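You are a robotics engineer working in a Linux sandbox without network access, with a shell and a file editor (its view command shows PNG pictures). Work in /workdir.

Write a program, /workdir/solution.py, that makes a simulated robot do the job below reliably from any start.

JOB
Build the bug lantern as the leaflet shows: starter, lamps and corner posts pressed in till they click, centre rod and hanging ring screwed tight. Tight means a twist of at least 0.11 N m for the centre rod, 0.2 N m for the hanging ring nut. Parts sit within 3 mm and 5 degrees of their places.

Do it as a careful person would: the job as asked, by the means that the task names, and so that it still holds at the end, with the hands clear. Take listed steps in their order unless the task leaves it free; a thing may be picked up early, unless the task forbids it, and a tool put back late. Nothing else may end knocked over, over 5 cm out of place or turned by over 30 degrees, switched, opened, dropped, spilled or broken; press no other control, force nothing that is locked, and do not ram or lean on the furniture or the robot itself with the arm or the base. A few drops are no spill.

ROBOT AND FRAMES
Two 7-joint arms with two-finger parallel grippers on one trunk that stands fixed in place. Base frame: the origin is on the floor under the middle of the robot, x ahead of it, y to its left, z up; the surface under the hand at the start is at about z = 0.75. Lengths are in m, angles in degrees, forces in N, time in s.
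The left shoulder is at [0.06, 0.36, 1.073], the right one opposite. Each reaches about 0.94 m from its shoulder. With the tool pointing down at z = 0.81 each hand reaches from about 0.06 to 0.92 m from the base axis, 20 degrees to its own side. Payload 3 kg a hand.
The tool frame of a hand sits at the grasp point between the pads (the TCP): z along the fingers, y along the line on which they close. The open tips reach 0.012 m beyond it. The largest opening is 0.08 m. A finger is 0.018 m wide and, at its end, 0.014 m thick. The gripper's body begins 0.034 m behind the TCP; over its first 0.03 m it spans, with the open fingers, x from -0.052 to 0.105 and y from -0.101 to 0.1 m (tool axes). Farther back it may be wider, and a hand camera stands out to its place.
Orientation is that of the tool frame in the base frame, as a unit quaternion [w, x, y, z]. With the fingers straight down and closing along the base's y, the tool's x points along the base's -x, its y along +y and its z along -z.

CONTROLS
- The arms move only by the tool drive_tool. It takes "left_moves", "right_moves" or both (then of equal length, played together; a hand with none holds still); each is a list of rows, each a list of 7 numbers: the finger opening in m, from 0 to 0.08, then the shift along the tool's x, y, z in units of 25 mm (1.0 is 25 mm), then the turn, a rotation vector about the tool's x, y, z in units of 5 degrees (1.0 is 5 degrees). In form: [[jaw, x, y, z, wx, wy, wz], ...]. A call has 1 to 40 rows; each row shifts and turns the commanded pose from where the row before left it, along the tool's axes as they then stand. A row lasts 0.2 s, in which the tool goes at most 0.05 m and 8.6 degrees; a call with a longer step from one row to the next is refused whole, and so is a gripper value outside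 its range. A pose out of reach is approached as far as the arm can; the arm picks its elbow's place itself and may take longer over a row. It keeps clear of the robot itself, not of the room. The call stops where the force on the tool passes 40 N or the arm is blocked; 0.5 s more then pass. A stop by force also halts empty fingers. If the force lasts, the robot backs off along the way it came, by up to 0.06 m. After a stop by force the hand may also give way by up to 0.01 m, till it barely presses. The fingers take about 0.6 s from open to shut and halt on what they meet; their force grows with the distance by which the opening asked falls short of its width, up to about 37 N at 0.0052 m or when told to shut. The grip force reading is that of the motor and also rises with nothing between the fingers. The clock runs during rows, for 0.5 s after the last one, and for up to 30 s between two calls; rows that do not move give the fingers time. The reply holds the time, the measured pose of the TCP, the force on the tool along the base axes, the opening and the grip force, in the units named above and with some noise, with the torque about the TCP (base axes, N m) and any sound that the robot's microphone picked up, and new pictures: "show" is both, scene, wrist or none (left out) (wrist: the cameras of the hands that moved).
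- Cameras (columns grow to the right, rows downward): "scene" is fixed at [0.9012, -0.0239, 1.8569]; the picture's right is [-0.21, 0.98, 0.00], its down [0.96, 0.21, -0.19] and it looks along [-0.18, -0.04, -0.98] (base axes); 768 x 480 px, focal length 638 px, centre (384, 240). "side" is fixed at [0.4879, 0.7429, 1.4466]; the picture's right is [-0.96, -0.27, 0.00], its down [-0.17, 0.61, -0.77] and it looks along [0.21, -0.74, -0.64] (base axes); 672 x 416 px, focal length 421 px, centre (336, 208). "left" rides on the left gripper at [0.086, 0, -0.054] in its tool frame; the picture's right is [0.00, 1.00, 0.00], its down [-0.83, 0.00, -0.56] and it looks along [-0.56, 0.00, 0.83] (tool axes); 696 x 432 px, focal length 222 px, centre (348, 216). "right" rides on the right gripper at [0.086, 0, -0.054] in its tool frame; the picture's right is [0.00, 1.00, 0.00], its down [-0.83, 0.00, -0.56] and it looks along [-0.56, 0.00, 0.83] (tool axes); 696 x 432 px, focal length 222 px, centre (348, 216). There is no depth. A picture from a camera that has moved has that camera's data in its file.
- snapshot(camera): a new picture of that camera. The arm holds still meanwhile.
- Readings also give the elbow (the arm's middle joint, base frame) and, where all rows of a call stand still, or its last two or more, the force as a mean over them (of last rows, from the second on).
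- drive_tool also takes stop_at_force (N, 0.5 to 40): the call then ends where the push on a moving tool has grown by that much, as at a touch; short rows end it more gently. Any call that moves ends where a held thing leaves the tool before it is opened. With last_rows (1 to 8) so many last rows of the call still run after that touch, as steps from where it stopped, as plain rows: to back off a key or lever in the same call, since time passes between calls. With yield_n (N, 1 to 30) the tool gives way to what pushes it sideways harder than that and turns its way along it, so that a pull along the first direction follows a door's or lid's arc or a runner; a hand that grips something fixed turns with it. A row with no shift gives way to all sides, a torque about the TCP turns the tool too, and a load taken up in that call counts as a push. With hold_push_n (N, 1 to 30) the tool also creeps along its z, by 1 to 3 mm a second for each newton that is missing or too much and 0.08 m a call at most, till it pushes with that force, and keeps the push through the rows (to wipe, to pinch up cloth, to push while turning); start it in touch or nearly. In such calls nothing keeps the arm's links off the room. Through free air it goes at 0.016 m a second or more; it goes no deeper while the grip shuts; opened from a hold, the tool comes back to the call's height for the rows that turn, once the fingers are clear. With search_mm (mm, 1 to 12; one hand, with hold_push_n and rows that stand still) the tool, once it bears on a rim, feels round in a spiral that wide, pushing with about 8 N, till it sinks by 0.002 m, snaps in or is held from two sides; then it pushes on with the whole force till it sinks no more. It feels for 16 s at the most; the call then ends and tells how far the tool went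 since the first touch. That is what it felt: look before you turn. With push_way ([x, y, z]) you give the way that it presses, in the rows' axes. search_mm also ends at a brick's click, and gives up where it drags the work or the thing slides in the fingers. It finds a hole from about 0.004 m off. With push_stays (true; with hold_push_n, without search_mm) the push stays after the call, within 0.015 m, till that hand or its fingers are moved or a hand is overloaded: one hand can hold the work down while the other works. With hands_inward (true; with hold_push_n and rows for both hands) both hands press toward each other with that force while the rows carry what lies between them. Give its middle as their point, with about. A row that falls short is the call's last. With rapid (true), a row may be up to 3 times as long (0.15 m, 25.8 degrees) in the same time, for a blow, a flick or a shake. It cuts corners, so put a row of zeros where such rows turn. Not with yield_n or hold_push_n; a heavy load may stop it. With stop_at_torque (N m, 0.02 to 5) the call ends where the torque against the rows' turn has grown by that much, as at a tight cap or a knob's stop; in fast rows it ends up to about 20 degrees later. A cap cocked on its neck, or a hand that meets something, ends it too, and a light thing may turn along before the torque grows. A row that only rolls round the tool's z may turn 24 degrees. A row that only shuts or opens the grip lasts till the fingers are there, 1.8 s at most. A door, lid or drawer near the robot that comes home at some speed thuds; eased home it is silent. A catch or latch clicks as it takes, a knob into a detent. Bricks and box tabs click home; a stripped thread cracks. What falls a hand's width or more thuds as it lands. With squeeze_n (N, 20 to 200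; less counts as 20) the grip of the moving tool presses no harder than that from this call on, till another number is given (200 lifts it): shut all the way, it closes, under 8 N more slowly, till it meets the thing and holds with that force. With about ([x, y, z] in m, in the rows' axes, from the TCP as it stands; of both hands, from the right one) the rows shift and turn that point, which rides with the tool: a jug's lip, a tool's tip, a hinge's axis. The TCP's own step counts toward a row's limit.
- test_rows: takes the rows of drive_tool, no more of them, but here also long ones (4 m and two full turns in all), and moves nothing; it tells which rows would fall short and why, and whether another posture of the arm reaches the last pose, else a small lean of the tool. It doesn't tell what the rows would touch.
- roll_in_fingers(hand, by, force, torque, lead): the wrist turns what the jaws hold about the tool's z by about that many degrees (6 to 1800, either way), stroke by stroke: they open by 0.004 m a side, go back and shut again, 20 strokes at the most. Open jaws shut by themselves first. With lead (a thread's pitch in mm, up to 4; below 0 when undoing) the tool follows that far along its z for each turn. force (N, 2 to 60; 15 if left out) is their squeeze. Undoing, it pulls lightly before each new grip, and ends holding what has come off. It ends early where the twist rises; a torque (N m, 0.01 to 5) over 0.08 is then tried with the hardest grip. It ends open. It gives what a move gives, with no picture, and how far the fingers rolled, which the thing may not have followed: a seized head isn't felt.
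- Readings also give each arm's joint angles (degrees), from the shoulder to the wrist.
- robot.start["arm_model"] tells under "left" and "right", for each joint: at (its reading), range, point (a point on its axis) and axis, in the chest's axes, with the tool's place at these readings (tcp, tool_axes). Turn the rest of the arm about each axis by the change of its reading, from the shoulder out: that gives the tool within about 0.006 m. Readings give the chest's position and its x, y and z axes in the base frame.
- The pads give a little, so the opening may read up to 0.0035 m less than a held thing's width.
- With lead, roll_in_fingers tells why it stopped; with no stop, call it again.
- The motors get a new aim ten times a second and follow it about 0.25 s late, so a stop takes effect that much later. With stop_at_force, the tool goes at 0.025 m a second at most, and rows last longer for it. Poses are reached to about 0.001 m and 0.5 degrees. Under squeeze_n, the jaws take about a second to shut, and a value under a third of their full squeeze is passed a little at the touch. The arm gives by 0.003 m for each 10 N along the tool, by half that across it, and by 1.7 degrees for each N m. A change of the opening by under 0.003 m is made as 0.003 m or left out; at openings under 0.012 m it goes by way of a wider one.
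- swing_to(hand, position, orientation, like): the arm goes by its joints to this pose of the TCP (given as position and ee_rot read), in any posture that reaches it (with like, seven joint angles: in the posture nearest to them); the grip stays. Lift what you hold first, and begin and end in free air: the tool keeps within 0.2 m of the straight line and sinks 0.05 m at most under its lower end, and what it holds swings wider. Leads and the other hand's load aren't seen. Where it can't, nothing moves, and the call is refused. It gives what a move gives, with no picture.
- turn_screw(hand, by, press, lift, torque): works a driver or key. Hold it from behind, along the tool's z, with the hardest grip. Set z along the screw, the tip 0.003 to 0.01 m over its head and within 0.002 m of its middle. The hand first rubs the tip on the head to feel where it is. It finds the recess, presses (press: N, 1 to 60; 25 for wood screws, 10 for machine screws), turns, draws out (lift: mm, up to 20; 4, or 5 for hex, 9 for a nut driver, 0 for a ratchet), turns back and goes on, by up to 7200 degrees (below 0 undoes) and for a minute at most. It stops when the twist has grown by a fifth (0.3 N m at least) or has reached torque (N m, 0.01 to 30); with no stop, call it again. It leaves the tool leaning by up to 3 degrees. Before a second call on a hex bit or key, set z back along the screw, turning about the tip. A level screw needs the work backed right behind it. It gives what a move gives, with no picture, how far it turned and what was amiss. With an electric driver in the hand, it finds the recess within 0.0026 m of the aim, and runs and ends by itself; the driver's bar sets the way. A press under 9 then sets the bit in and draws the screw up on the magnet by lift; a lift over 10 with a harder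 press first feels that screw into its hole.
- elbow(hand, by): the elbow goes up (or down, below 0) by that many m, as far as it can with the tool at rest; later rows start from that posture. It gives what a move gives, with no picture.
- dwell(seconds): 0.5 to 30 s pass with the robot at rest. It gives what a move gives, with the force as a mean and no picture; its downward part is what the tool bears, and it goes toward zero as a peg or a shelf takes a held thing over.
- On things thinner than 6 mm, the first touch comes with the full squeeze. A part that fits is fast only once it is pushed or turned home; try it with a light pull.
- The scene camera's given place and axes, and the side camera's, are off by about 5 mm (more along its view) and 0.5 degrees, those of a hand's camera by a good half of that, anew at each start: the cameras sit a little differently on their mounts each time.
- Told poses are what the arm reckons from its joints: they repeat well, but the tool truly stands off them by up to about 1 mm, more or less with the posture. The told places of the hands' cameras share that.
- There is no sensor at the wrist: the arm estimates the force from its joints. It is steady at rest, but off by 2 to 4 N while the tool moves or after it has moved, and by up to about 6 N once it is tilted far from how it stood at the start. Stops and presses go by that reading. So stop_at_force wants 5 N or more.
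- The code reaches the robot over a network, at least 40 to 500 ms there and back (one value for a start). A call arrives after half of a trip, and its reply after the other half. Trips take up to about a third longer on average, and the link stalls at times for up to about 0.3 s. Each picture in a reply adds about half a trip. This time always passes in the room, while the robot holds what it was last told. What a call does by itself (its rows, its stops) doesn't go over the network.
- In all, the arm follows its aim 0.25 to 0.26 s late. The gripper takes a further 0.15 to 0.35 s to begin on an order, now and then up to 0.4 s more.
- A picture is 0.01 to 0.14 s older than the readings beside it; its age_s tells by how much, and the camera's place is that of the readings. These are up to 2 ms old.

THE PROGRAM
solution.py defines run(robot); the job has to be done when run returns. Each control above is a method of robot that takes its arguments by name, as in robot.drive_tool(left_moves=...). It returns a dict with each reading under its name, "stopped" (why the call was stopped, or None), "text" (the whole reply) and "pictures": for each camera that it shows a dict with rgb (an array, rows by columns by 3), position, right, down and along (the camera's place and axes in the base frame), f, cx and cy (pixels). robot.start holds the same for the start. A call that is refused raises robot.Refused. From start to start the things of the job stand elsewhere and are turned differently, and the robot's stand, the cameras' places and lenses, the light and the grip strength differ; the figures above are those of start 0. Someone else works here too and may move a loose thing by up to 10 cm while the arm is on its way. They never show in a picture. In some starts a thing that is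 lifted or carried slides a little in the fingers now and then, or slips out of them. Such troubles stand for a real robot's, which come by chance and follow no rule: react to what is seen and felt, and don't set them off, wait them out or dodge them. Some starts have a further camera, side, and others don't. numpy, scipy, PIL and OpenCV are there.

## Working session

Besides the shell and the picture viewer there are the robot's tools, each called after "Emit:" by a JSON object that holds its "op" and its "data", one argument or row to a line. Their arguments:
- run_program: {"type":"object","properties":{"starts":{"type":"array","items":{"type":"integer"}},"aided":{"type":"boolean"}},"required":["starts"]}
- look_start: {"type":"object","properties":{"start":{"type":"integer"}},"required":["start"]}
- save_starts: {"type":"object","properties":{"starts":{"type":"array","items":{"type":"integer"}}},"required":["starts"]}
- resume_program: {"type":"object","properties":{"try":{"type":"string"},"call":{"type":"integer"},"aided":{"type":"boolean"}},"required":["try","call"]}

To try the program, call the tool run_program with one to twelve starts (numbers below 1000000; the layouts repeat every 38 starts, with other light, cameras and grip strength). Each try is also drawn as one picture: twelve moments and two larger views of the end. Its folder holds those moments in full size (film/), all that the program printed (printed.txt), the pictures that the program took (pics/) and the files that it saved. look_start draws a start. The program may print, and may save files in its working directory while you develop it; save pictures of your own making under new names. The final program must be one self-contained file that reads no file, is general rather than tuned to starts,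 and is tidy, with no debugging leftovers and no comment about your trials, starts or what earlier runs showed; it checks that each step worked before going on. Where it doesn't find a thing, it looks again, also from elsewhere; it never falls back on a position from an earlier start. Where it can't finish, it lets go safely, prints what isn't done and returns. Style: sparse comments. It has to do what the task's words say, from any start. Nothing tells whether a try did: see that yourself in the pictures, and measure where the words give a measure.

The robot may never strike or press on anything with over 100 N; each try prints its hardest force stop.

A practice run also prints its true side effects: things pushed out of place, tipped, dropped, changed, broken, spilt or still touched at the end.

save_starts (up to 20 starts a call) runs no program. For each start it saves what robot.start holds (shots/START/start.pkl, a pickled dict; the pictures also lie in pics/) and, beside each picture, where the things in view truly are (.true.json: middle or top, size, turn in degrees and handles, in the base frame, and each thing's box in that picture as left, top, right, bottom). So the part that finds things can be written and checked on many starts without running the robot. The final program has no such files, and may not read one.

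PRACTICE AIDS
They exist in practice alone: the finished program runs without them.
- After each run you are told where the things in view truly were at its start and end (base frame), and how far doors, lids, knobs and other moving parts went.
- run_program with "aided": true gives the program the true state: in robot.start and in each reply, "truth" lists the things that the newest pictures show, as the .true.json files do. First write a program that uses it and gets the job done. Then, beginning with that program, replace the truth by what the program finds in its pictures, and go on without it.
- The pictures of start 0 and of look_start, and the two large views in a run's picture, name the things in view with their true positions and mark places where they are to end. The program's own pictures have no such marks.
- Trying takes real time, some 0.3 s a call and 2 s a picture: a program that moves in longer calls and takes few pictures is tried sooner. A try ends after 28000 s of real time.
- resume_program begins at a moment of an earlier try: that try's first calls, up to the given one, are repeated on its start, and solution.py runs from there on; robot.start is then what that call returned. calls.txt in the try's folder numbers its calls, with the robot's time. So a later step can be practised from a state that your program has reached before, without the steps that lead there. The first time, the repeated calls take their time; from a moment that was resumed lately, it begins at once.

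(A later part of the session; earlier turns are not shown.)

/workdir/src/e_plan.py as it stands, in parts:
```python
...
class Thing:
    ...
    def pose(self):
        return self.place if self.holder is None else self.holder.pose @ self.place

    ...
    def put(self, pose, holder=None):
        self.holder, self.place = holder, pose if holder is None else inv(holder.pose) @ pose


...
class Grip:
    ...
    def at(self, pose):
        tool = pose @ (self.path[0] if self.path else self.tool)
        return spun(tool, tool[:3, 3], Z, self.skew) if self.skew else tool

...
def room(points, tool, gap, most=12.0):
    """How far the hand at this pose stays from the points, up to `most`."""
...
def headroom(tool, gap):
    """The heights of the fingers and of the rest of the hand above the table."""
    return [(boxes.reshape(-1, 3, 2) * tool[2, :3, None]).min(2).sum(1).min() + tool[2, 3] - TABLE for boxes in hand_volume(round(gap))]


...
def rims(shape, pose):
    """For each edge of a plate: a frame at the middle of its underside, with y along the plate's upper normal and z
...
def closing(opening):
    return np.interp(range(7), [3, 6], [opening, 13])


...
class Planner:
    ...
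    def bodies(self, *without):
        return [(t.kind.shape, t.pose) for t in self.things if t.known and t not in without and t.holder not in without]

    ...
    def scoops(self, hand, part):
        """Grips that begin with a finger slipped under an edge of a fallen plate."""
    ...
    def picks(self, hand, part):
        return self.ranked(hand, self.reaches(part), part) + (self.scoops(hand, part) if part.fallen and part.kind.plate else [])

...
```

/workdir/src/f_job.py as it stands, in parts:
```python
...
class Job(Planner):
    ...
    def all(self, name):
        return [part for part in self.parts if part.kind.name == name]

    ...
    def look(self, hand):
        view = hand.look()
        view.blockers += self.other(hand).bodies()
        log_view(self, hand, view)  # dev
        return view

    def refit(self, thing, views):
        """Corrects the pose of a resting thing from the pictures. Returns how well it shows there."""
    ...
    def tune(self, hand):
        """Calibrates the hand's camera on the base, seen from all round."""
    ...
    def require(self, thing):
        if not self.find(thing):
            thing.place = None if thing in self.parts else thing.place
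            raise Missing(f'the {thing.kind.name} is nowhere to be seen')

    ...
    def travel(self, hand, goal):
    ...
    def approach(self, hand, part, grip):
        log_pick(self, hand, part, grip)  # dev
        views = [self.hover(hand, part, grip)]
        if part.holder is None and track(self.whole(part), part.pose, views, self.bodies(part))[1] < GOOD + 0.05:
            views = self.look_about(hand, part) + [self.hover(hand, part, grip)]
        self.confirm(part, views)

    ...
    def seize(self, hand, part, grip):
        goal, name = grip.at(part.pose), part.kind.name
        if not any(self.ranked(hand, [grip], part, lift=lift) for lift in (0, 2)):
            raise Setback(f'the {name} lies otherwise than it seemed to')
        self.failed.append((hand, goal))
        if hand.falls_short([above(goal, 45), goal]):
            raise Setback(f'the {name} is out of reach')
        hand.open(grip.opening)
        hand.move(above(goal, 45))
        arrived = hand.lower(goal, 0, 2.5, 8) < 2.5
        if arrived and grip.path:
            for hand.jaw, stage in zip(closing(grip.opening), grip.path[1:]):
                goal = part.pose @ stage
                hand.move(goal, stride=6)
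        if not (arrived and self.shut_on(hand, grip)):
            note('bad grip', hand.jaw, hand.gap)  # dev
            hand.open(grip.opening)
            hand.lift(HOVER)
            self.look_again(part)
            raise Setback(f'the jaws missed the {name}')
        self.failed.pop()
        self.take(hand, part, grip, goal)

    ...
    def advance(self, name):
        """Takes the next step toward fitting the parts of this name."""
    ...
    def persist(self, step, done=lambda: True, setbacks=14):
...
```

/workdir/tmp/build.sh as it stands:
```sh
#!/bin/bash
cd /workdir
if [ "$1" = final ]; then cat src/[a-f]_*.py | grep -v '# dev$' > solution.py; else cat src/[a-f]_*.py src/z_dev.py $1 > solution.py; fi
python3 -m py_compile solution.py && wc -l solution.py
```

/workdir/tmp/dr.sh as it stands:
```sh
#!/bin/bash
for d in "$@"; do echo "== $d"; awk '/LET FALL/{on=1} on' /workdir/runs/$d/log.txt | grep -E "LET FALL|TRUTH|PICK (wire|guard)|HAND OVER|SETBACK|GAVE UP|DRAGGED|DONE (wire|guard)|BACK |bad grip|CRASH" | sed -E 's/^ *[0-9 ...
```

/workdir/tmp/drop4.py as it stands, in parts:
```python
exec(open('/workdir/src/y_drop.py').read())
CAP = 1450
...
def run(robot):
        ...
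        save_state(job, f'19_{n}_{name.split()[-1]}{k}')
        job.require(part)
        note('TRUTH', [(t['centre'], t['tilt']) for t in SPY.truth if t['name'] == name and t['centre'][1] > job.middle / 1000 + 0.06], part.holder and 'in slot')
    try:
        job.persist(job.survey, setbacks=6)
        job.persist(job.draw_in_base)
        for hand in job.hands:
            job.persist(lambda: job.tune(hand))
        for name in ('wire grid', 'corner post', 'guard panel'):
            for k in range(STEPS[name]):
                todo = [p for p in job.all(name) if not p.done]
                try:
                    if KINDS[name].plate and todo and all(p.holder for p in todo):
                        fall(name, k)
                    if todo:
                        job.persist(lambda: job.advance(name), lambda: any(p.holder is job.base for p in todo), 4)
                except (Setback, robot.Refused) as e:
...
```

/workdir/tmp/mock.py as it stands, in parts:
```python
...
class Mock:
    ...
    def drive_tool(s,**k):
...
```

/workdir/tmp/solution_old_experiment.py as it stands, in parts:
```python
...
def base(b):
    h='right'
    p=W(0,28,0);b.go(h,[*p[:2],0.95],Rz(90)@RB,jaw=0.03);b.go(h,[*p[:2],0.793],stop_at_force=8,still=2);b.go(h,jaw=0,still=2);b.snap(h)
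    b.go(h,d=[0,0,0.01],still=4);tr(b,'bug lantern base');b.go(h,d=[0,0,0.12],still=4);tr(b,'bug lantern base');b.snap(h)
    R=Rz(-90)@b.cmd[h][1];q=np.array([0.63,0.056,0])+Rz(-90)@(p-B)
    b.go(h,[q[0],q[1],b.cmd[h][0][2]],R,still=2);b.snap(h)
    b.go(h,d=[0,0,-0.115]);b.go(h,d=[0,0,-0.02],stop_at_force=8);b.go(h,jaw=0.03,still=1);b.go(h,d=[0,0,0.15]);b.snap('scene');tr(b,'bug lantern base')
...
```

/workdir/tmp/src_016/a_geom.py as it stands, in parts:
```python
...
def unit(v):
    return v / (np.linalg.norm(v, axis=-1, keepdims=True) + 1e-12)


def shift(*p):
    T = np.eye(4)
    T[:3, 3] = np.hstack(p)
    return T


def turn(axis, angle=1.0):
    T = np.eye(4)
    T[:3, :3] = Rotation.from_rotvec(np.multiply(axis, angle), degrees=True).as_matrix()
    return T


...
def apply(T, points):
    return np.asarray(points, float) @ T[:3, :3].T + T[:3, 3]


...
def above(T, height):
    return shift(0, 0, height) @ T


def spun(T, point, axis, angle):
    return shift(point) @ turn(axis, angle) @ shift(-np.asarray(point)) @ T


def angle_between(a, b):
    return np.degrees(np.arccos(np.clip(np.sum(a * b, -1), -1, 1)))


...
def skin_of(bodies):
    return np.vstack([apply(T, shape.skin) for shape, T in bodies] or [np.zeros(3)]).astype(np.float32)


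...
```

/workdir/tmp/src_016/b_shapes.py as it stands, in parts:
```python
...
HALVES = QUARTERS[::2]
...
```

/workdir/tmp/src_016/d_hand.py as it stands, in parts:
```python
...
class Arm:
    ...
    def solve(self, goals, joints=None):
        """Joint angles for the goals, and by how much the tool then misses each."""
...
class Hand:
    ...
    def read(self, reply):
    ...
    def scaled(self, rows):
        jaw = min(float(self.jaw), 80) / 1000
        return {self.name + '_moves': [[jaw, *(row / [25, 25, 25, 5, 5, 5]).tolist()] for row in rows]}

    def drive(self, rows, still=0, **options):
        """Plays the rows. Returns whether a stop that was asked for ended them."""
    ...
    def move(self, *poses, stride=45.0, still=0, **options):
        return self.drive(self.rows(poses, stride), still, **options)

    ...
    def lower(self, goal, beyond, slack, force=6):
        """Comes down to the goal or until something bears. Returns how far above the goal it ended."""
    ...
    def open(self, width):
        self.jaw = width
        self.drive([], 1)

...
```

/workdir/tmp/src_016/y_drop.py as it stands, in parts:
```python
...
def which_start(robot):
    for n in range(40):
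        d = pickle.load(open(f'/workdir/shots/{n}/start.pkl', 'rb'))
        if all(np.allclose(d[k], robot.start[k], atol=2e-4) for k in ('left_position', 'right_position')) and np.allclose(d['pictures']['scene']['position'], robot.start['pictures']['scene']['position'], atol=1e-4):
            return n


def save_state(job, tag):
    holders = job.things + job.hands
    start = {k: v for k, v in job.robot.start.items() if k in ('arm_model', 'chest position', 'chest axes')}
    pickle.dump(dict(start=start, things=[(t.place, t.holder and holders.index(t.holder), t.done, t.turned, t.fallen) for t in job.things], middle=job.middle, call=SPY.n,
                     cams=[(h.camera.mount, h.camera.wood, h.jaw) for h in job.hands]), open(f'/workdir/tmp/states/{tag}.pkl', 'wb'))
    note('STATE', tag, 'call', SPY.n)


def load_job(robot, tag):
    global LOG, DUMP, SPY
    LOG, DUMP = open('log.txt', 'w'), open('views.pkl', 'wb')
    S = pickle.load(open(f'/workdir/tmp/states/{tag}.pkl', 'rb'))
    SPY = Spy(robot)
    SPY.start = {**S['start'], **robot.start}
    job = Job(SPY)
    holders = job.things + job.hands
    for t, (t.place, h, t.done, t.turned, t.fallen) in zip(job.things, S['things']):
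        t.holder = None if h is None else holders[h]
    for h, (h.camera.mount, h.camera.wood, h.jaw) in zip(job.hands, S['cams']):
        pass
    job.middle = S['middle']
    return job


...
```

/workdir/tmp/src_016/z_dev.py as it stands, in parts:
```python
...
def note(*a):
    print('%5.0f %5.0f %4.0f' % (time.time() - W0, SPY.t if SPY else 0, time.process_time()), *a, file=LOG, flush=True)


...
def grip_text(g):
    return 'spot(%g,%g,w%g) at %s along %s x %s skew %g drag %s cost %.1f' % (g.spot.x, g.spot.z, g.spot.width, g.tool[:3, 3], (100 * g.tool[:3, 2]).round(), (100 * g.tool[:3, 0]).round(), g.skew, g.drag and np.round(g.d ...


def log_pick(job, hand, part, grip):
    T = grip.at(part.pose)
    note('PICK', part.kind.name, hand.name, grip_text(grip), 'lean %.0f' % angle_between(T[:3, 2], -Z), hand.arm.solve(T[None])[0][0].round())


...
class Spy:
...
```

```bash
cd /workdir; grep -n "def scoop" -A22 tmp/src_016/e_plan.py | cut -c1-190 | head -60; for n in 016_start12 016_start16 016_start2 016_start25 016_start33 016_start7 017_start2 018_start2; do tmp/dr.sh $n | grep -v "bad grip" | sed -E 's/SETBACK: the //; s/ left at \[[^]]*\]//; s/ right at \[[^]]*\]/ R/; s/cost //; s/SCOOP open/S/; s/jaws missed the/missed/; s/lies otherwise than it seemed to/otherwise/' | tr '\n' ';' | cut -c1-700; echo; done
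```

```text
129:def scoop(edge, span, depth, first, last, floor):
130-    """How to raise a plate's edge on one pad, that reaches `depth` past it, while the hand leans from `first` to `last`.
131-    Returns the tool's poses and the opening."""
132-    slope = angle_between(edge[:3, 2], Z) - 90
133-    sink = np.clip(apply(edge, [0, 0, span])[2] - floor, 0, 20) * (slope < 45)
134-    rise, askew = max(0, 80 - last - slope), np.radians(np.clip(90 - slope - first, 0, 80))
135-    opening, poses = min(80, max(18, (8 + depth * np.sin(askew)) / np.cos(askew))), []
136-    for s in np.linspace(0, 1, 7):
137-        raised = above(edge, -s * sink) @ shift(0, 0, span) @ turn(X, s * rise) @ shift(0, 0, -span)
138-        lean = first + min(1, 2 * s) * (last - first)
139-        poses.append(raised @ turn(X, max(0, 90 - slope - s * rise - lean)) @ shift(0, opening / 2, depth - 10))
140-    inward = np.r_[unit(poses[0][:2, 1]), 0]
141-    return [shift(-(4 + depth / 3) * inward) @ poses[0]] + [shift(2 * inward) @ T for T in poses], opening
142-
143-
144-def standing(kind, grip, leeway):
145-    """How the part has to be tilted for the hand to stand it up with this grip; None if that cannot be done.
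146-    With leeway the hand may let go so much higher, and lean so much farther."""
147-    for tilt in (0, kind.rights):
148-        pose = turn(unit(np.cross(Z, grip.tool[:3, 2])), tilt)
149-        tool = above(pose, TABLE - apply(pose, kind.shape.skin)[:, 2].min()) @ grip.tool
150-        fingers, body = headroom(tool, grip.release)
151-        if angle_between(tool[:3, 2], -Z) < 56 + leeway and max(2 - fingers, 8 - body) < leeway:
--
251:    def scoops(self, hand, part):
252-        """Grips that begin with a finger slipped under an edge of a fallen plate."""
253-        pose, grips = part.pose, []
254-        for rim, length, span in rims(part.kind.shape, pose):
255-            if rim[2, 2] > 0.15 or abs(rim[2, 0]) > 0.6:
256-                continue
257-            for along, depth, (first, last), spin in itertools.product(
258-                    np.linspace(-1, 1, 15) * (length / 2 - 4), (12, 9, 6), ((22, 42), (22, 30), (15, 30), (8, 8)), HALVES):
259-                edge = rim @ shift(along, 0, 0)
260-                path, opening = scoop(edge, span, depth, first, last, TABLE + 4)
261-                cost = abs(along) / 15 + max(0, abs(along) + 9 - length / 2) + (12 - depth) + (22 - first) / 2 + (42 - last) / 12
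262-                grips.append(Grip(inv(pose) @ edge @ shift(0, 1.5, depth - 7) @ spin, Spot(along, 0, 3, HALVES), cost,
263-                                  spare=opening - 3, path=tuple(inv(pose) @ T @ spin for T in path)))
264-        return self.passable(hand, part, grips)
265-
266-    def shoves(self, hand, part):
267-        """Ways to push a fallen plate along, with a finger at its side, until a corner stands clear."""
268-        start, points, ways = part.pose, skin_of(self.bodies(part)), []
269-        for (rim, length, span), distance in itertools.product(rims(part.kind.shape, start), (18, 27, 38)):
270-            x, y, z = apply(inv(rim), points).T
271-            if abs(rim[2, 2]) > 0.2 or ((abs(x) < length / 2 - 3) & (abs(y - 1.5) < 1.2) & (abs(z - span - distance / 2) < distance / 2)).any():
272-                continue
273-            way, grips = np.r_[unit(rim[:2, 2]), 0], []
== 016_start12;411 LET FALL grid;431 TRUTH None;431 PICK grid 10.8 lean 20;481 DONE grid;481 PICK grid 11.5 lean 30;501 LET FALL grid;528 TRUTH None;528 PICK grid 45.5 S 18 lean 8;585 BACK grid;585 PICK grid 11.4 lean 30;621 DONE grid;762 PICK panel 5.3 lean 0;784 LET FALL panel;808 TRUTH None;808 PICK panel 5.6 lean 0;857 DONE panel;857 PICK panel 6.5 lean 0;900 DONE panel;900 PICK panel drag [38. 0. 0.] 67.4 S 14 lean 0;946 DRAGGED [38. 0. 0.] ERR [-0. 4.7 2.5] tilt 20.5/27 yaw -180.0/0.0;965 PICK panel 16.3 S 18 lean 22;1048 DONE panel;1048 PICK panel 6.7 lean 0;1067 LET FALL panel;1087 TRUTH in slot;1087 PICK panel 7.0 lean 0;1150 DONE panel;

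== 016_start16;344 LET FALL grid;364 TRUTH None;364 PICK grid 33.0 S 50 lean 25;444 missed grid;463 PICK grid 10.7 lean 30;494 missed grid;496 PICK grid 10.8 lean 30;537 missed grid;539 PICK grid 11.0 lean 30;570 missed grid;572 PICK grid 11.2 lean 30;608 DONE grid;608 PICK grid 39.0 S 43 lean 29;654 missed grid;674 PICK grid 38.9 S 41 lean 29;715 missed grid;730 PICK grid 37.3 S 44 lean 22;774 missed grid;792 PICK grid 35.1 S 27 lean 22;857 missed grid;880 PICK grid 39.4 S 22 lean 22;923 HAND OVER grid 9.4 [ 580. 126.2 1003.4] z[ 0 -50 87] yaw 90.0;957 grid has shifted in the fingers;960 HAND OVER grid R 54.1 [ 600.1 142.5 1062.9] z[-42 -91 0] yaw 48.8;1011 DONE grid;1130 PICK panel 5.4 lea

== 016_start2;601 LET FALL grid;621 TRUTH None;621 PICK grid 11.0 lean 31;682 DONE grid;682 PICK grid 11.2 lean 30;702 LET FALL grid;722 TRUTH None;722 PICK grid 37.4 S 35 lean 27;750 grid otherwise;779 SETBACK: there is no way to take the grid;798 PICK grid 35.5 S 36 lean 27;847 missed grid;862 PICK grid 35.4 S 36 lean 27;875 grid otherwise;877 PICK grid 37.9 S 37 lean 27;919 missed grid;933 PICK grid 35.2 S 35 lean 27;981 missed grid;1002 PICK grid 37.1 S 35 lean 27;1050 missed grid;1050 GAVE UP grid the missed grid;1230 PICK panel 5.3 lean 0;1256 LET FALL panel;1276 TRUTH in slot;1276 PICK panel 5.5 lean 0;1331 missed panel;1334 PICK panel 5.2 lean 0;1370 DONE panel;1370 PICK panel 6.1 le

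== 016_start25;599 LET FALL grid;620 TRUTH None;620 PICK grid 33.2 S 52 lean 25;679 missed grid;700 PICK grid 10.7 lean 30;735 missed grid;737 PICK grid 10.8 lean 30;781 missed grid;784 PICK grid 11.0 lean 30;819 missed grid;822 PICK grid 15.4 lean 45;861 missed grid;863 PICK grid 42.7 S 80 lean 22;916 missed grid;948 PICK grid R 18.3 lean 30;999 DONE grid;999 PICK grid 37.6 S 52 lean 30;1045 missed grid;1078 PICK grid 39.7 S 62 lean 24;1124 missed grid;1157 PICK grid 39.7 S 36 lean 29;1203 missed grid;1236 PICK grid 39.9 S 62 lean 24;1283 missed grid;1316 PICK grid 38.8 S 42 lean 29;1365 missed grid;1397 PICK grid 38.1 S 34 lean 27;1448 missed grid;1470 PICK grid 37.4 S 44 lean 22;1486 grid

== 016_start33;399 LET FALL grid;419 TRUTH None;419 PICK grid 10.9 lean 30;472 DONE grid;472 PICK grid 11.4 lean 30;491 LET FALL grid;516 TRUTH None;516 PICK grid 11.4 lean 19;571 DONE grid;708 PICK panel 5.4 lean 0;727 LET FALL panel;745 TRUTH in slot;745 PICK panel 5.6 lean 0;807 missed panel;826 PICK panel 5.6 lean 0;858 DONE panel;858 PICK panel 6.5 lean 0;877 LET FALL panel;896 TRUTH None;896 PICK panel 6.9 lean 0;958 missed panel;980 PICK panel 7.1 lean 10;1011 DONE panel;1011 PICK panel 39.2 S 18 lean 22;1067 BACK panel;1067 PICK panel 6.6 lean 0;1115 missed panel;1139 PICK panel 7.0 lean 0;1174 DONE panel;1174 PICK panel 7.1 lean 0;1195 LET FALL panel;1219 TRUTH None;1219 PICK panel 

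== 016_start7;461 LET FALL grid;482 TRUTH None;482 PICK grid 10.8 lean 30;619 grid does not go in;645 DONE grid;670 SETBACK: there is no way to take the grid;713 SETBACK: there is no way to take the grid;769 SETBACK: there is no way to take the grid;825 SETBACK: there is no way to take the grid;881 SETBACK: there is no way to take the grid;937 SETBACK: there is no way to take the grid;969 PICK grid 38.5 S 18 lean 27;1035 missed grid;1035 GAVE UP grid the missed grid;1202 left hand stopped in row 4 (left hand): the held thing left the tool; the commanded pose is ;1260 left hand stopped in row 4 (left hand): the held thing left the tool; the commanded pose is ;1320 corner post otherwise;1336 c

== 017_start2;0 LET FALL grid;722 PICK grid 38.7 S 46 lean 21;754 grid otherwise;757 PICK grid 40.8 S 48 lean 21;765 grid otherwise;768 PICK grid 41.4 S 69 lean 18;790 HAND OVER grid 9.1 [ 560.2 86.8 1017.5] z[ 37 -79 50] yaw 115.0;810 right hand missed the grid;810 GAVE UP grid the right hand missed the grid;

== 018_start2;
```

```bash
cd /workdir; cat > tmp/lab0.py <<'EOF'
exec(open('/workdir/src/y_drop.py').read())
CAP = 500


def topple(job, hand, side, tilt=14):
    part = hand.part
    hand.move(above(hand.pose, 22))
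    hand.move(shift(0, side * 3, 0) @ spun(hand.pose, hand.pose[:3, 3] - 100 * Z, X, -side * tilt))
    hand.move(above(hand.pose, -4))
    rows = hand.scaled(hand.rows([above(hand.pose, 8), above(hand.pose, 50), above(hand.pose, 90)], 49))
    for row in list(rows.values())[0]:
        row[0] = 0.03
    hand.read(job.robot.drive_tool(**rows))
    part.put(part.pose)
    hand.part, part.fallen = None, True
    note('LET FALL', part.kind.name)


def grab(job, hand, part):
    grip = min(job.picks(hand, part), key=lambda g: g.cost)
    job.approach(hand, part, grip)
    job.seize(hand, part, grip)


def run(robot):
    global LOG, DUMP, SPY
    LOG, DUMP = open('log.txt', 'w'), open('views.pkl', 'wb')
    n = which_start(robot)
    SPY = Spy(robot)
    job = Job(SPY)
    hand = job.hands[0]
    try:
        job.persist(job.survey, setbacks=6)
        job.persist(job.draw_in_base)
        job.persist(lambda: job.tune(hand))
        for k, part in enumerate(job.all('wire grid')):
            grab(job, hand, part)
            job.travel(hand, shift(job.base.pose[:3, 3] + [0, 29 - 58 * k, 60 + 96]) @ turn(Z, 180 * (hand.pose[0, 0] < 0)) @ turn(X, 180))
            job.persist(lambda: job.advance('wire grid'), lambda: part.holder is job.base, 4)
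        part = job.all('guard panel')[0]
        grab(job, hand, part)
        topple(job, hand, -1)
        job.require(part)
        note('TRUTH', [(t['centre'], t['tilt']) for t in SPY.truth if t['name'] == 'guard panel'])
        hand.drive([], 1)
        save_state(job, f'20_{n}')
    except Exception:
        note('CRASH', traceback.format_exc())
EOF
sed -i '/job.travel(hand, shift(job.base.pose/d' tmp/lab0.py; tmp/build.sh /workdir/tmp/lab0.py
```

```text
2429 solution.py
```

Emit:
{"op": "run_program", "data": {
  "starts": [4,8],
  "aided": true
}}

```text
start 4: the program ran to its end; ended at 272 s after 114 calls; force stops 0; side effects: none; picture: runs/020_start4/film.png
truly, at the start (base frame, m): bug lantern base middle [0.756, -0.008, 0.773], turned -92.0 degrees; guard panel middle [0.718, 0.408, 0.806], turned 0.0 degrees; guard panel middle [0.718, 0.358, 0.806], turned 0.0 degrees; guard panel middle [0.718, 0.308, 0.806], turned 0.0 degrees; guard panel middle [0.718, 0.258, 0.806], turned 0.0 degrees; wire grid middle [0.718, 0.204, 0.804], turned 0.0 degrees; wire grid middle [0.718, 0.154, 0.804], turned 0.0 degrees; lantern roof middle [0.735, -0.212, 0.772], turned 0.0 degrees; corner post middle [0.845, 0.16, 0.814], turned 0.0 degrees; corner post middle [0.845, 0.24, 0.814], turned 0.0 degrees; corner post middle [0.845, 0.32, 0.814], turned 0.0 degrees; corner post middle [0.845, 0.4, 0.814], turned 0.0 degrees; violet lamp middle [0.796, -0.487, 0.758], turned 175.0 degrees; violet lamp middle [0.952, -0.419, 0.758], turned -78.0 degrees; lamp starter middle [0.67, -0.405, 0.771], turned 0.0 degrees; centre rod middle [0.855, -0.325, 0.834], turned 0.0 degrees
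truly, at the end (base frame, m): bug lantern base middle [0.775, 0.009, 0.773], turned -92.0 degrees; guard panel middle [0.718, 0.408, 0.806], turned 0.0 degrees; guard panel middle [0.718, 0.358, 0.806], turned 0.0 degrees; guard panel middle [0.718, 0.308, 0.806], turned 0.0 degrees; guard panel middle [0.718, 0.197, 0.772], turned 0.0 degrees; wire grid middle [0.804, 0.008, 0.83], turned -92.0 degrees; wire grid middle [0.746, 0.01, 0.83], turned -92.0 degrees; lantern roof middle [0.735, -0.212, 0.772], turned 0.0 degrees; corner post middle [0.845, 0.16, 0.814], turned 0.0 degrees; corner post middle [0.845, 0.24, 0.814], turned 0.0 degrees; corner post middle [0.845, 0.32, 0.814], turned 0.0 degrees; corner post middle [0.845, 0.4, 0.814], turned 0.0 degrees; violet lamp middle [0.796, -0.487, 0.758], turned 175.0 degrees; violet lamp middle [0.952, -0.419, 0.758], turned -78.0 degrees; lamp starter middle [0.67, -0.405, 0.771], turned 0.0 degrees; centre rod middle [0.855, -0.325, 0.834], turned 0.0 degrees

start 8: the program ran to its end; ended at 207 s after 88 calls; force stops 0; side effects: none; picture: runs/020_start8/film.png
truly, at the start (base frame, m): bug lantern base middle [0.767, 0.042, 0.773], turned -86.0 degrees; guard panel middle [0.668, 0.458, 0.806], turned 0.0 degrees; guard panel middle [0.668, 0.408, 0.806], turned 0.0 degrees; guard panel middle [0.668, 0.358, 0.806], turned 0.0 degrees; guard panel middle [0.668, 0.308, 0.806], turned 0.0 degrees; wire grid middle [0.668, 0.254, 0.804], turned 0.0 degrees; wire grid middle [0.668, 0.204, 0.804], turned 0.0 degrees; lantern roof middle [0.713, -0.167, 0.772], turned -8.0 degrees; corner post middle [0.795, 0.21, 0.814], turned 0.0 degrees; corner post middle [0.795, 0.29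, 0.814], turned 0.0 degrees; corner post middle [0.795, 0.37, 0.814], turned 0.0 degrees; corner post middle [0.795, 0.45, 0.814], turned 0.0 degrees; violet lamp middle [0.733, -0.348, 0.806], turned -1.0 degrees; violet lamp middle [0.899, -0.25, 0.758], turned -121.0 degrees; lamp starter middle [0.613, -0.36, 0.771], turned -1.0 degrees; centre rod middle [0.8, -0.284, 0.834], turned -1.0 degrees
truly, at the end (base frame, m): bug lantern base middle [0.654, 0.047, 0.773], turned -88.0 degrees; guard panel middle [0.668, 0.458, 0.806], turned 0.0 degrees; guard panel middle [0.668, 0.408, 0.806], turned 0.0 degrees; guard panel middle [0.668, 0.358, 0.806], turned 0.0 degrees; guard panel middle [0.668, 0.248, 0.772], turned 0.0 degrees; wire grid middle [0.624, 0.047, 0.83], turned -88.0 degrees; wire grid middle [0.683, 0.048, 0.83], turned -88.0 degrees; lantern roof middle [0.713, -0.167, 0.772], turned -8.0 degrees; corner post middle [0.795, 0.21, 0.814], turned 0.0 degrees; corner post middle [0.795, 0.29, 0.814], turned 0.0 degrees; corner post middle [0.795, 0.37, 0.814], turned 0.0 degrees; corner post middle [0.795, 0.45, 0.814], turned 0.0 degrees; violet lamp middle [0.733, -0.348, 0.806], turned -1.0 degrees; violet lamp middle [0.899, -0.25, 0.758], turned -121.0 degrees; lamp starter middle [0.613, -0.36, 0.771], turned -1.0 degrees; centre rod middle [0.8, -0.284, 0.834], turned -1.0 degrees
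```

```bash
cd /workdir; tail -n 3 runs/020_start4/log.txt runs/020_start8/log.txt | cut -c1-200; grep -h "seek guard\|refit guard" runs/020_start[48]/log.txt | tail -6 | cut -c1-160
cat > tmp/lab1.py <<'EOF'
exec(open('/workdir/src/y_drop.py').read())
import glob, re


def resume(robot):
    global CAP
    best = []
    for f in glob.glob('/workdir/runs/0[12]*_start*/log.txt'):
        L = open(f).read().split('\n')
        for i, l in enumerate(L):
            if 'STATE' in l:
                p = np.array(re.findall(r'\[([^\]]*)\]', L[i - 1])[0].split(), float)
                best.append((abs(float(l.split()[1]) - robot.start['time_s']) / 50 + min(np.linalg.norm(p - 1000 * np.array(robot.start[h + '_position'])) for h in ('left', 'right')), l.split()[4]))
    tag = min(best)[1]
    job = load_job(robot, tag)
    CAP = robot.start['time_s'] + 700
    note('RESUME', tag, min(best)[0])
    part, = [p for p in job.parts if p.fallen][-1:] if sum(p.fallen for p in job.parts) == 1 else [max([p for p in job.parts if p.fallen], key=lambda p: p.pose[2, 3])]
    return job, part


def peek(job, hand, part, tag=''):
    job.look(hand)
    ts = [t for t in SPY.truth if t['name'] == part.kind.name]
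    t = min(ts, key=lambda t: np.linalg.norm(1000 * np.array(t['centre']) - apply(part.pose, part.kind.shape.middle)), default=None)
    note('PEEK', tag, t and (1000 * np.array(t['centre']), t['tilt'], t['yaw']), 'tcp', hand.pose[:3, 3], 'gap %.1f' % hand.gap, hand.force)


def run(robot):
    job, part = resume(robot)
    try:
        exec(open('/workdir/tmp/exp.py').read(), {**globals(), 'job': job, 'part': part, 'robot': robot})
    except Exception:
        note('CRASH', traceback.format_exc())
EOF
cat > tmp/exp.py <<'EOF'
hand = job.hands[0]
grips = sorted(job.scoops(hand, part), key=lambda g: g.cost)
for g in grips[:5]:
    log_pick(job, hand, part, g)
grip = grips[0]
job.approach(hand, part, grip)
goal = grip.at(part.pose)
hand.open(grip.opening)
hand.move(above(goal, 45))
hand.lower(goal, 0, 2.5, 8)
peek(job, hand, part, 'down')
for hand.jaw, stage in zip(closing(grip.opening), grip.path[1:]):
    hand.move(part.pose @ stage, stride=6)
    peek(job, hand, part)
hand.open(0)
peek(job, hand, part, 'shut')
EOF
tmp/build.sh /workdir/tmp/lab1.py
```

```text
==> runs/020_start4/log.txt <==
  581   258   86 TRUTH [([0.718, 0.408, 0.806], 0), ([0.718, 0.358, 0.806], 0), ([0.718, 0.308, 0.806], 0), ([0.718, 0.197, 0.772], 90)]
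  600   272   86     #114 l drive 1  [697.3 236.3 989.6] q [ 25  22 -16 101   7  58  96] F [-0.4, -0.9, 0.6] T [0.07, -0.04, -0.02] gap 80.0/0  {'left_mean force': [-0.42, -0.8, 0.61]}
  600   272   86 STATE 20_4 call 114

==> runs/020_start8/log.txt <==
  463   195   82 TRUTH [([0.668, 0.458, 0.806], 0), ([0.668, 0.408, 0.806], 0), ([0.668, 0.358, 0.806], 0), ([0.668, 0.248, 0.772], 90)]
  478   207   82     #88 l drive 1  [647.  285.8 990.2] q [ 22  13 -16 115   4  53  94] F [0.7, -0.6, 1.4] T [0.16, 0.03, -0.11] gap 80.0/0  {'left_mean force': [0.72, -0.67, 1.25]}
  478   207   82 STATE 20_8 call 88
  581   258   86   seek guard panel 1.09 [716.9 250.7 772.2] z[   0 -100   -1] yaw 0.1 ERR [-1.   1.7 -0.3] tilt 90.6/90 yaw 0.1/0.0
  581   258   86   refit guard panel 1.10 [716.9 250.6 772. ] z[   0 -100   -1] yaw 0.1 ERR [-1.   1.6 -0.4] tilt 90.5/90 yaw 0.1/0.0
  463   195   82   seek guard panel 1.15 [667.1 300.5 769.9] z[   0 -100    1] yaw 0.0 ERR [-0.9  0.5 -1.6] tilt 89.4/90 yaw 0.0/0.0
  463   195   82   refit guard panel 1.16 [667.1 300.5 769.6] z[   0 -100    1] yaw 0.0 ERR [-0.9  0.5 -1.7] tilt 89.2/90 yaw 0.0/0.0
2416 solution.py
```

Emit:
{"op": "resume_program", "data": {
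  "try": "020_start8",
  "call": 88,
  "aided": true
}}

```text
start 8: the program ran to its end; ended at 236 s after 22 calls; force stops 0; side effects: none; picture: runs/021_start8/film.png
truly, at the start (base frame, m): bug lantern base middle [0.767, 0.042, 0.773], turned -86.0 degrees; guard panel middle [0.668, 0.458, 0.806], turned 0.0 degrees; guard panel middle [0.668, 0.408, 0.806], turned 0.0 degrees; guard panel middle [0.668, 0.358, 0.806], turned 0.0 degrees; guard panel middle [0.668, 0.308, 0.806], turned 0.0 degrees; wire grid middle [0.668, 0.254, 0.804], turned 0.0 degrees; wire grid middle [0.668, 0.204, 0.804], turned 0.0 degrees; lantern roof middle [0.713, -0.167, 0.772], turned -8.0 degrees; corner post middle [0.795, 0.21, 0.814], turned 0.0 degrees; corner post middle [0.795, 0.29, 0.814], turned 0.0 degrees; corner post middle [0.795, 0.37, 0.814], turned 0.0 degrees; corner post middle [0.795, 0.45, 0.814], turned 0.0 degrees; violet lamp middle [0.733, -0.348, 0.806], turned -1.0 degrees; violet lamp middle [0.899, -0.25, 0.758], turned -121.0 degrees; lamp starter middle [0.613, -0.36, 0.771], turned -1.0 degrees; centre rod middle [0.8, -0.284, 0.834], turned -1.0 degrees
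truly, at the end (base frame, m): bug lantern base middle [0.654, 0.047, 0.773], turned -88.0 degrees; guard panel middle [0.668, 0.458, 0.806], turned 0.0 degrees; guard panel middle [0.668, 0.408, 0.806], turned 0.0 degrees; guard panel middle [0.668, 0.358, 0.806], turned 0.0 degrees; guard panel middle [0.678, 0.25, 0.772], turned 0.0 degrees; wire grid middle [0.624, 0.047, 0.83], turned -88.0 degrees; wire grid middle [0.683, 0.048, 0.83], turned -88.0 degrees; lantern roof middle [0.713, -0.167, 0.772], turned -8.0 degrees; corner post middle [0.795, 0.21, 0.814], turned 0.0 degrees; corner post middle [0.795, 0.29, 0.814], turned 0.0 degrees; corner post middle [0.795, 0.37, 0.814], turned 0.0 degrees; corner post middle [0.795, 0.45, 0.814], turned 0.0 degrees; violet lamp middle [0.733, -0.348, 0.806], turned -1.0 degrees; violet lamp middle [0.899, -0.25, 0.758], turned -121.0 degrees; lamp starter middle [0.613, -0.36, 0.771], turned -1.0 degrees; centre rod middle [0.8, -0.284, 0.834], turned -1.0 degrees
```

```bash
cd /workdir; grep -E "PICK|PEEK|refit|CRASH" -A0 runs/021_start8/log.txt | cut -c17-220; cat tmp/t111.py; cat tmp/rv.py | head -50
```

```text
 PICK guard panel left spot(-34.2857,0,w3) at [-65.    0.   86.3] along [100.   0.  -0.] x [   0.    0. -100.] skew 0 drag None cost 26.6 SCOOP open 80 lean 36 [ 43.  40. -28. 134.  -5. -24. -58.]
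 PICK guard panel left spot(-34.2857,0,w3) at [-63.    0.   86.3] along [100.   0.  -0.] x [   0.    0. -100.] skew 0 drag None cost 26.7 SCOOP open 80 lean 36 [ 42.  40. -25. 134.  -2. -24. -62.]
 PICK guard panel left spot(-41.1429,0,w3) at [-65.   -0.   93.1] along [100.   0.  -0.] x [   0.    0. -100.] skew 0 drag None cost 26.8 SCOOP open 80 lean 36 [ 49.  42. -35. 133. -15. -24. -46.]
 PICK guard panel left spot(-41.1429,0,w3) at [-63.   -0.   93.1] along [100.   0.  -0.] x [   0.    0. -100.] skew 0 drag None cost 26.9 SCOOP open 80 lean 36 [ 48.  42. -33. 134. -13. -24. -48.]
 PICK guard panel left spot(-13.7143,0,w3) at [-63.   -0.   65.7] along [100.   0.  -0.] x [   0.    0. -100.] skew 0 drag None cost 27.8 SCOOP open 80 lean 33 [ 38.  38. -27. 134. -14. -21. -55.]
 PICK guard panel left spot(-34.2857,0,w3) at [-65.    0.   86.3] along [100.   0.  -0.] x [   0.    0. -100.] skew 0 drag None cost 26.6 SCOOP open 80 lean 36 [ 43.  40. -28. 134.  -5. -24. -58.]

   refit guard panel 1.28 [667.7 300.7 771.4] z[   0 -100    0] yaw -0.1 ERR [-0.4  0.7 -0.6] tilt 90.0/90 yaw -0.1/0.0

 PEEK down (array([668., 248., 772.]), 90, 0.0) tcp [630.1 215.2 797.9] gap 80.0 [ 0.9 -2.   2.5]

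 PEEK  (array([670., 248., 772.]), 89, 1.0) tcp [639.8 214.5 797.4] gap 80.0 [ 0.6 -1.6  1.3]

 PEEK  (array([674., 250., 776.]), 70, 3.0) tcp [641.8 214.4 817.2] gap 80.0 [ 0.6 -1.6 -0.4]

 PEEK  (array([678., 250., 772.]), 90, 0.0) tcp [654.2 214.6 844.6] gap 80.0 [ 0.7 -1.2 -0.3]

 PEEK  (array([678., 250., 772.]), 90, 0.0) tcp [676.1 214.6 868.7] gap 80.0 [-0.2 -0.3 -0.6]

 PEEK  (array([678., 250., 772.]), 90, 0.0) tcp [667.7 213.7 863.2] gap 58.0 [ 3.5 -0.8  2.2]

 PEEK  (array([678., 250., 772.]), 90, 0.0) tcp [658.6 215.4 855.9] gap 35.0 [ 0.9 -0.6  0.8]

 PEEK  (array([678., 250., 772.]), 90, 0.0) tcp [649.4 214.  849.2] gap 13.0 [ 0.8 -1.4  3. ]

 PEEK shut (array([678., 250., 772.]), 90, 0.0) tcp [649.4 214.  849.2] gap 0.0 [ 0.7 -1.5  3. ]
exec(open('/workdir/tmp/rv.py').read())
R=Run(sys.argv[1]); ims=[]
for i in map(int,sys.argv[2:]):
    v=R.view(i); im=raw(v)[100:330,200:500]; ims.append(cv2.resize(im,None,fx=2,fy=2,interpolation=cv2.INTER_CUBIC))
sheet(ims)
exec(open('/workdir/tmp/dev.py').read())
import os
TRUE_NAMES = {'base': 'bug lantern base', 'roof': 'lantern roof', 'starter': 'lamp starter', 'lamp': 'violet lamp'}
class Run:
    def __init__(s, name):
        s.f = open(f'/workdir/runs/{name}/views.pkl', 'rb'); s.rec = []; s.name = name
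        while True:
            try: s.rec.append(pickle.load(s.f))
            except Exception: break
        s.cams = {h: Camera() for h in ('left', 'right')}
        for r in s.rec: s.cams[r['hand']].mount, s.cams[r['hand']].wood = r['mount'], r['wood']
    def __len__(s): return len(s.rec)
    def view(s, i):
        r = s.rec[i]; p = dict(r['pic']); p['rgb'] = cv2.imdecode(np.frombuffer(p['rgb'], np.uint8), 1)
        v = View(p, s.cams[r['hand']], r['gap']); v.rgb = p['rgb']; v.rec = r; v.i = i
        v.blockers += [(BODY, r['other'][0])] + finger_bodies(*r['other'])
        return v
    def state(s, i): return s.rec[i]['state']
    def bodies(s, i, skip=()): return [(KINDS[n].shape, T) for k, (n, T, h) in enumerate(s.state(i)) if T is not None and k not in skip]
    def held(s, i):
        return next(((k, n, T) for k, (n, T, h) in enumerate(s.state(i)) if h in ('left', 'right')), None)
    def truth(s, i, name, near=None):
        ts = [t for t in s.rec[i]['truth'] or [] if t['name'] == TRUE_NAMES.get(name, name)]
        if not ts: return None
        return ts[0] if near is None else min(ts, key=lambda t: np.linalg.norm(1000*np.array(t['centre']) - near))
def raw(v, size=(696, 432)): return (255*(v.rgb[:, :, ::-1]/255.)**0.75).astype(np.uint8)
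```

```bash
cd /workdir; cat > tmp/exp.py <<'EOF'
hand = job.hands[0]
LEAN, DEPTH, ALONG = 30, 8, -22


def pinch(edge, depth, lean):
    slope = angle_between(edge[:3, 2], Z) - 90
    askew = np.clip(90 - slope - lean, 0, 80)
    opening = (6 + depth * np.sin(np.radians(askew))) / np.cos(np.radians(askew))
    T = edge @ turn(X, askew) @ shift(0, opening / 2, depth - 10)
    inward = np.r_[unit(T[:2, 1]), 0]
    return [shift(-(4 + depth * np.sin(np.radians(lean))) * inward) @ T, shift(1 * inward) @ T], opening


def plan():
    rim = min((r for r, _, _ in rims(part.kind.shape, part.pose)), key=lambda r: r[0, 3])
    edge = rim @ shift(ALONG, 0, 0)
    path, opening = pinch(edge, DEPTH, LEAN)
    spin = min(HALVES, key=lambda S: hand.arm.solve((path[0] @ S)[None])[1][0] + abs(hand.arm.solve((path[0] @ S)[None])[0][0, 6] + 45) / 100)
    return [T @ spin for T in path], opening, edge


path, opening, edge = plan()
hand.jaw = 80
job.travel(hand, above(path[0], 55))
job.refit(part, [job.look(hand)])
path, opening, edge = plan()
note('PEEK plan', edge[:3, 3], opening, headroom(path[1], opening), room(skin_of(job.bodies(part)), path[1], opening))
hand.open(opening)
hand.move(above(path[0], 30))
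hand.lower(path[0], 0, 2.5, 8)
peek(job, hand, part, 'down')
hand.move(path[1], stride=6)
peek(job, hand, part, 'in')
hand.open(0)
peek(job, hand, part, 'shut')
for k in range(5):
    hand.move(shift(2 + 3 * k, 0, 18) @ hand.pose, stride=6)
    peek(job, hand, part, 'up')
EOF
```

```text
(no output)
```

Emit:
{"op": "resume_program", "data": {
  "try": "020_start8",
  "call": 88,
  "aided": true
}}

```text
start 8: the program ran to its end; ended at 231 s after 20 calls; force stops 0; side effects: bl guard3 is still touched; picture: runs/022_start8/film.png
truly, at the start (base frame, m): bug lantern base middle [0.767, 0.042, 0.773], turned -86.0 degrees; guard panel middle [0.668, 0.458, 0.806], turned 0.0 degrees; guard panel middle [0.668, 0.408, 0.806], turned 0.0 degrees; guard panel middle [0.668, 0.358, 0.806], turned 0.0 degrees; guard panel middle [0.668, 0.308, 0.806], turned 0.0 degrees; wire grid middle [0.668, 0.254, 0.804], turned 0.0 degrees; wire grid middle [0.668, 0.204, 0.804], turned 0.0 degrees; lantern roof middle [0.713, -0.167, 0.772], turned -8.0 degrees; corner post middle [0.795, 0.21, 0.814], turned 0.0 degrees; corner post middle [0.795, 0.29, 0.814], turned 0.0 degrees; corner post middle [0.795, 0.37, 0.814], turned 0.0 degrees; corner post middle [0.795, 0.45, 0.814], turned 0.0 degrees; violet lamp middle [0.733, -0.348, 0.806], turned -1.0 degrees; violet lamp middle [0.899, -0.25, 0.758], turned -121.0 degrees; lamp starter middle [0.613, -0.36, 0.771], turned -1.0 degrees; centre rod middle [0.8, -0.284, 0.834], turned -1.0 degrees
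truly, at the end (base frame, m): bug lantern base middle [0.654, 0.047, 0.773], turned -88.0 degrees; guard panel middle [0.666, 0.458, 0.806], turned -1.0 degrees; guard panel middle [0.664, 0.408, 0.806], turned -1.0 degrees; guard panel middle [0.663, 0.358, 0.806], turned -1.0 degrees; guard panel middle [0.692, 0.245, 0.815], turned -2.0 degrees; wire grid middle [0.624, 0.047, 0.83], turned -88.0 degrees; wire grid middle [0.683, 0.048, 0.83], turned -88.0 degrees; lantern roof middle [0.713, -0.167, 0.772], turned -8.0 degrees; corner post middle [0.787, 0.207, 0.814], turned -1.0 degrees; corner post middle [0.789, 0.287, 0.814], turned -1.0 degrees; corner post middle [0.79, 0.367, 0.814], turned -1.0 degrees; corner post middle [0.792, 0.447, 0.814], turned -1.0 degrees; violet lamp middle [0.733, -0.348, 0.806], turned -1.0 degrees; violet lamp middle [0.899, -0.25, 0.758], turned -121.0 degrees; lamp starter middle [0.613, -0.36, 0.771], turned -1.0 degrees; centre rod middle [0.8, -0.284, 0.834], turned -1.0 degrees
```

```bash
cd /workdir; cat > tmp/pk.sh <<'EOF'
#!/bin/bash
d=$(ls -d /workdir/runs/* | tail -1); echo $d; grep -E "PICK|PEEK|refit|CRASH|Error|SETBACK|DONE|GAVE|HAND OVER|bad grip" $d/log.txt | cut -c7-12,17-200 | sed 's/array(//; s/  */ /g'
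EOF
chmod +x tmp/pk.sh; tmp/pk.sh
```

```text
/workdir/runs/022_start8
 216 refit guard panel 1.29 [667.6 300.5 771.3] z[ 0 -100 0] yaw -0.0 ERR [-0.4 0.5 -0.8] tilt 90.1/90 yaw -0.0/0.0
 216 PEEK plan [607.6 226.5 769.7] 25.85640646058083 [np.float64(4.553626313476798), np.float64(3.0927186761955454)] 1.8704589843749986
 220 PEEK down ([668., 248., 771.]), 90, 0.0) tcp [608.9 227.4 778.2] gap 26.2 [ 1.9 -0.6 2.4]
 221 PEEK in ([670., 247., 772.]), 90, 0.0) tcp [619.3 226.5 778.3] gap 26.2 [ 1.1 -0.2 1.6]
 222 PEEK shut ([672., 247., 772.]), 90, 0.0) tcp [619.3 227. 778. ] gap 18.2 [ 1.1 -0.3 2.2]
 224 PEEK up ([680., 246., 780.]), 91, 1.0) tcp [621.4 226.5 796.3] gap 6.8 [ 1.9 -1. 1.9]
 226 PEEK up ([682., 246., 787.]), 90, 0.0) tcp [626.6 227. 814.7] gap 6.0 [ 2.1 -0.6 3.5]
 227 PEEK up ([684., 245., 795.]), 89, -1.0) tcp [634.5 227.1 832.2] gap 4.8 [ 2.1 -0.3 1.5]
 229 PEEK up ([687., 245., 803.]), 89, -1.0) tcp [645.6 227.4 849.4] gap 3.6 [3.2 0.1 0.4]
 231 PEEK up ([692., 245., 815.]), 89, -2.0) tcp [659.4 226.6 867.8] gap 2.4 [ 1.1 -0.5 -0.7]
```

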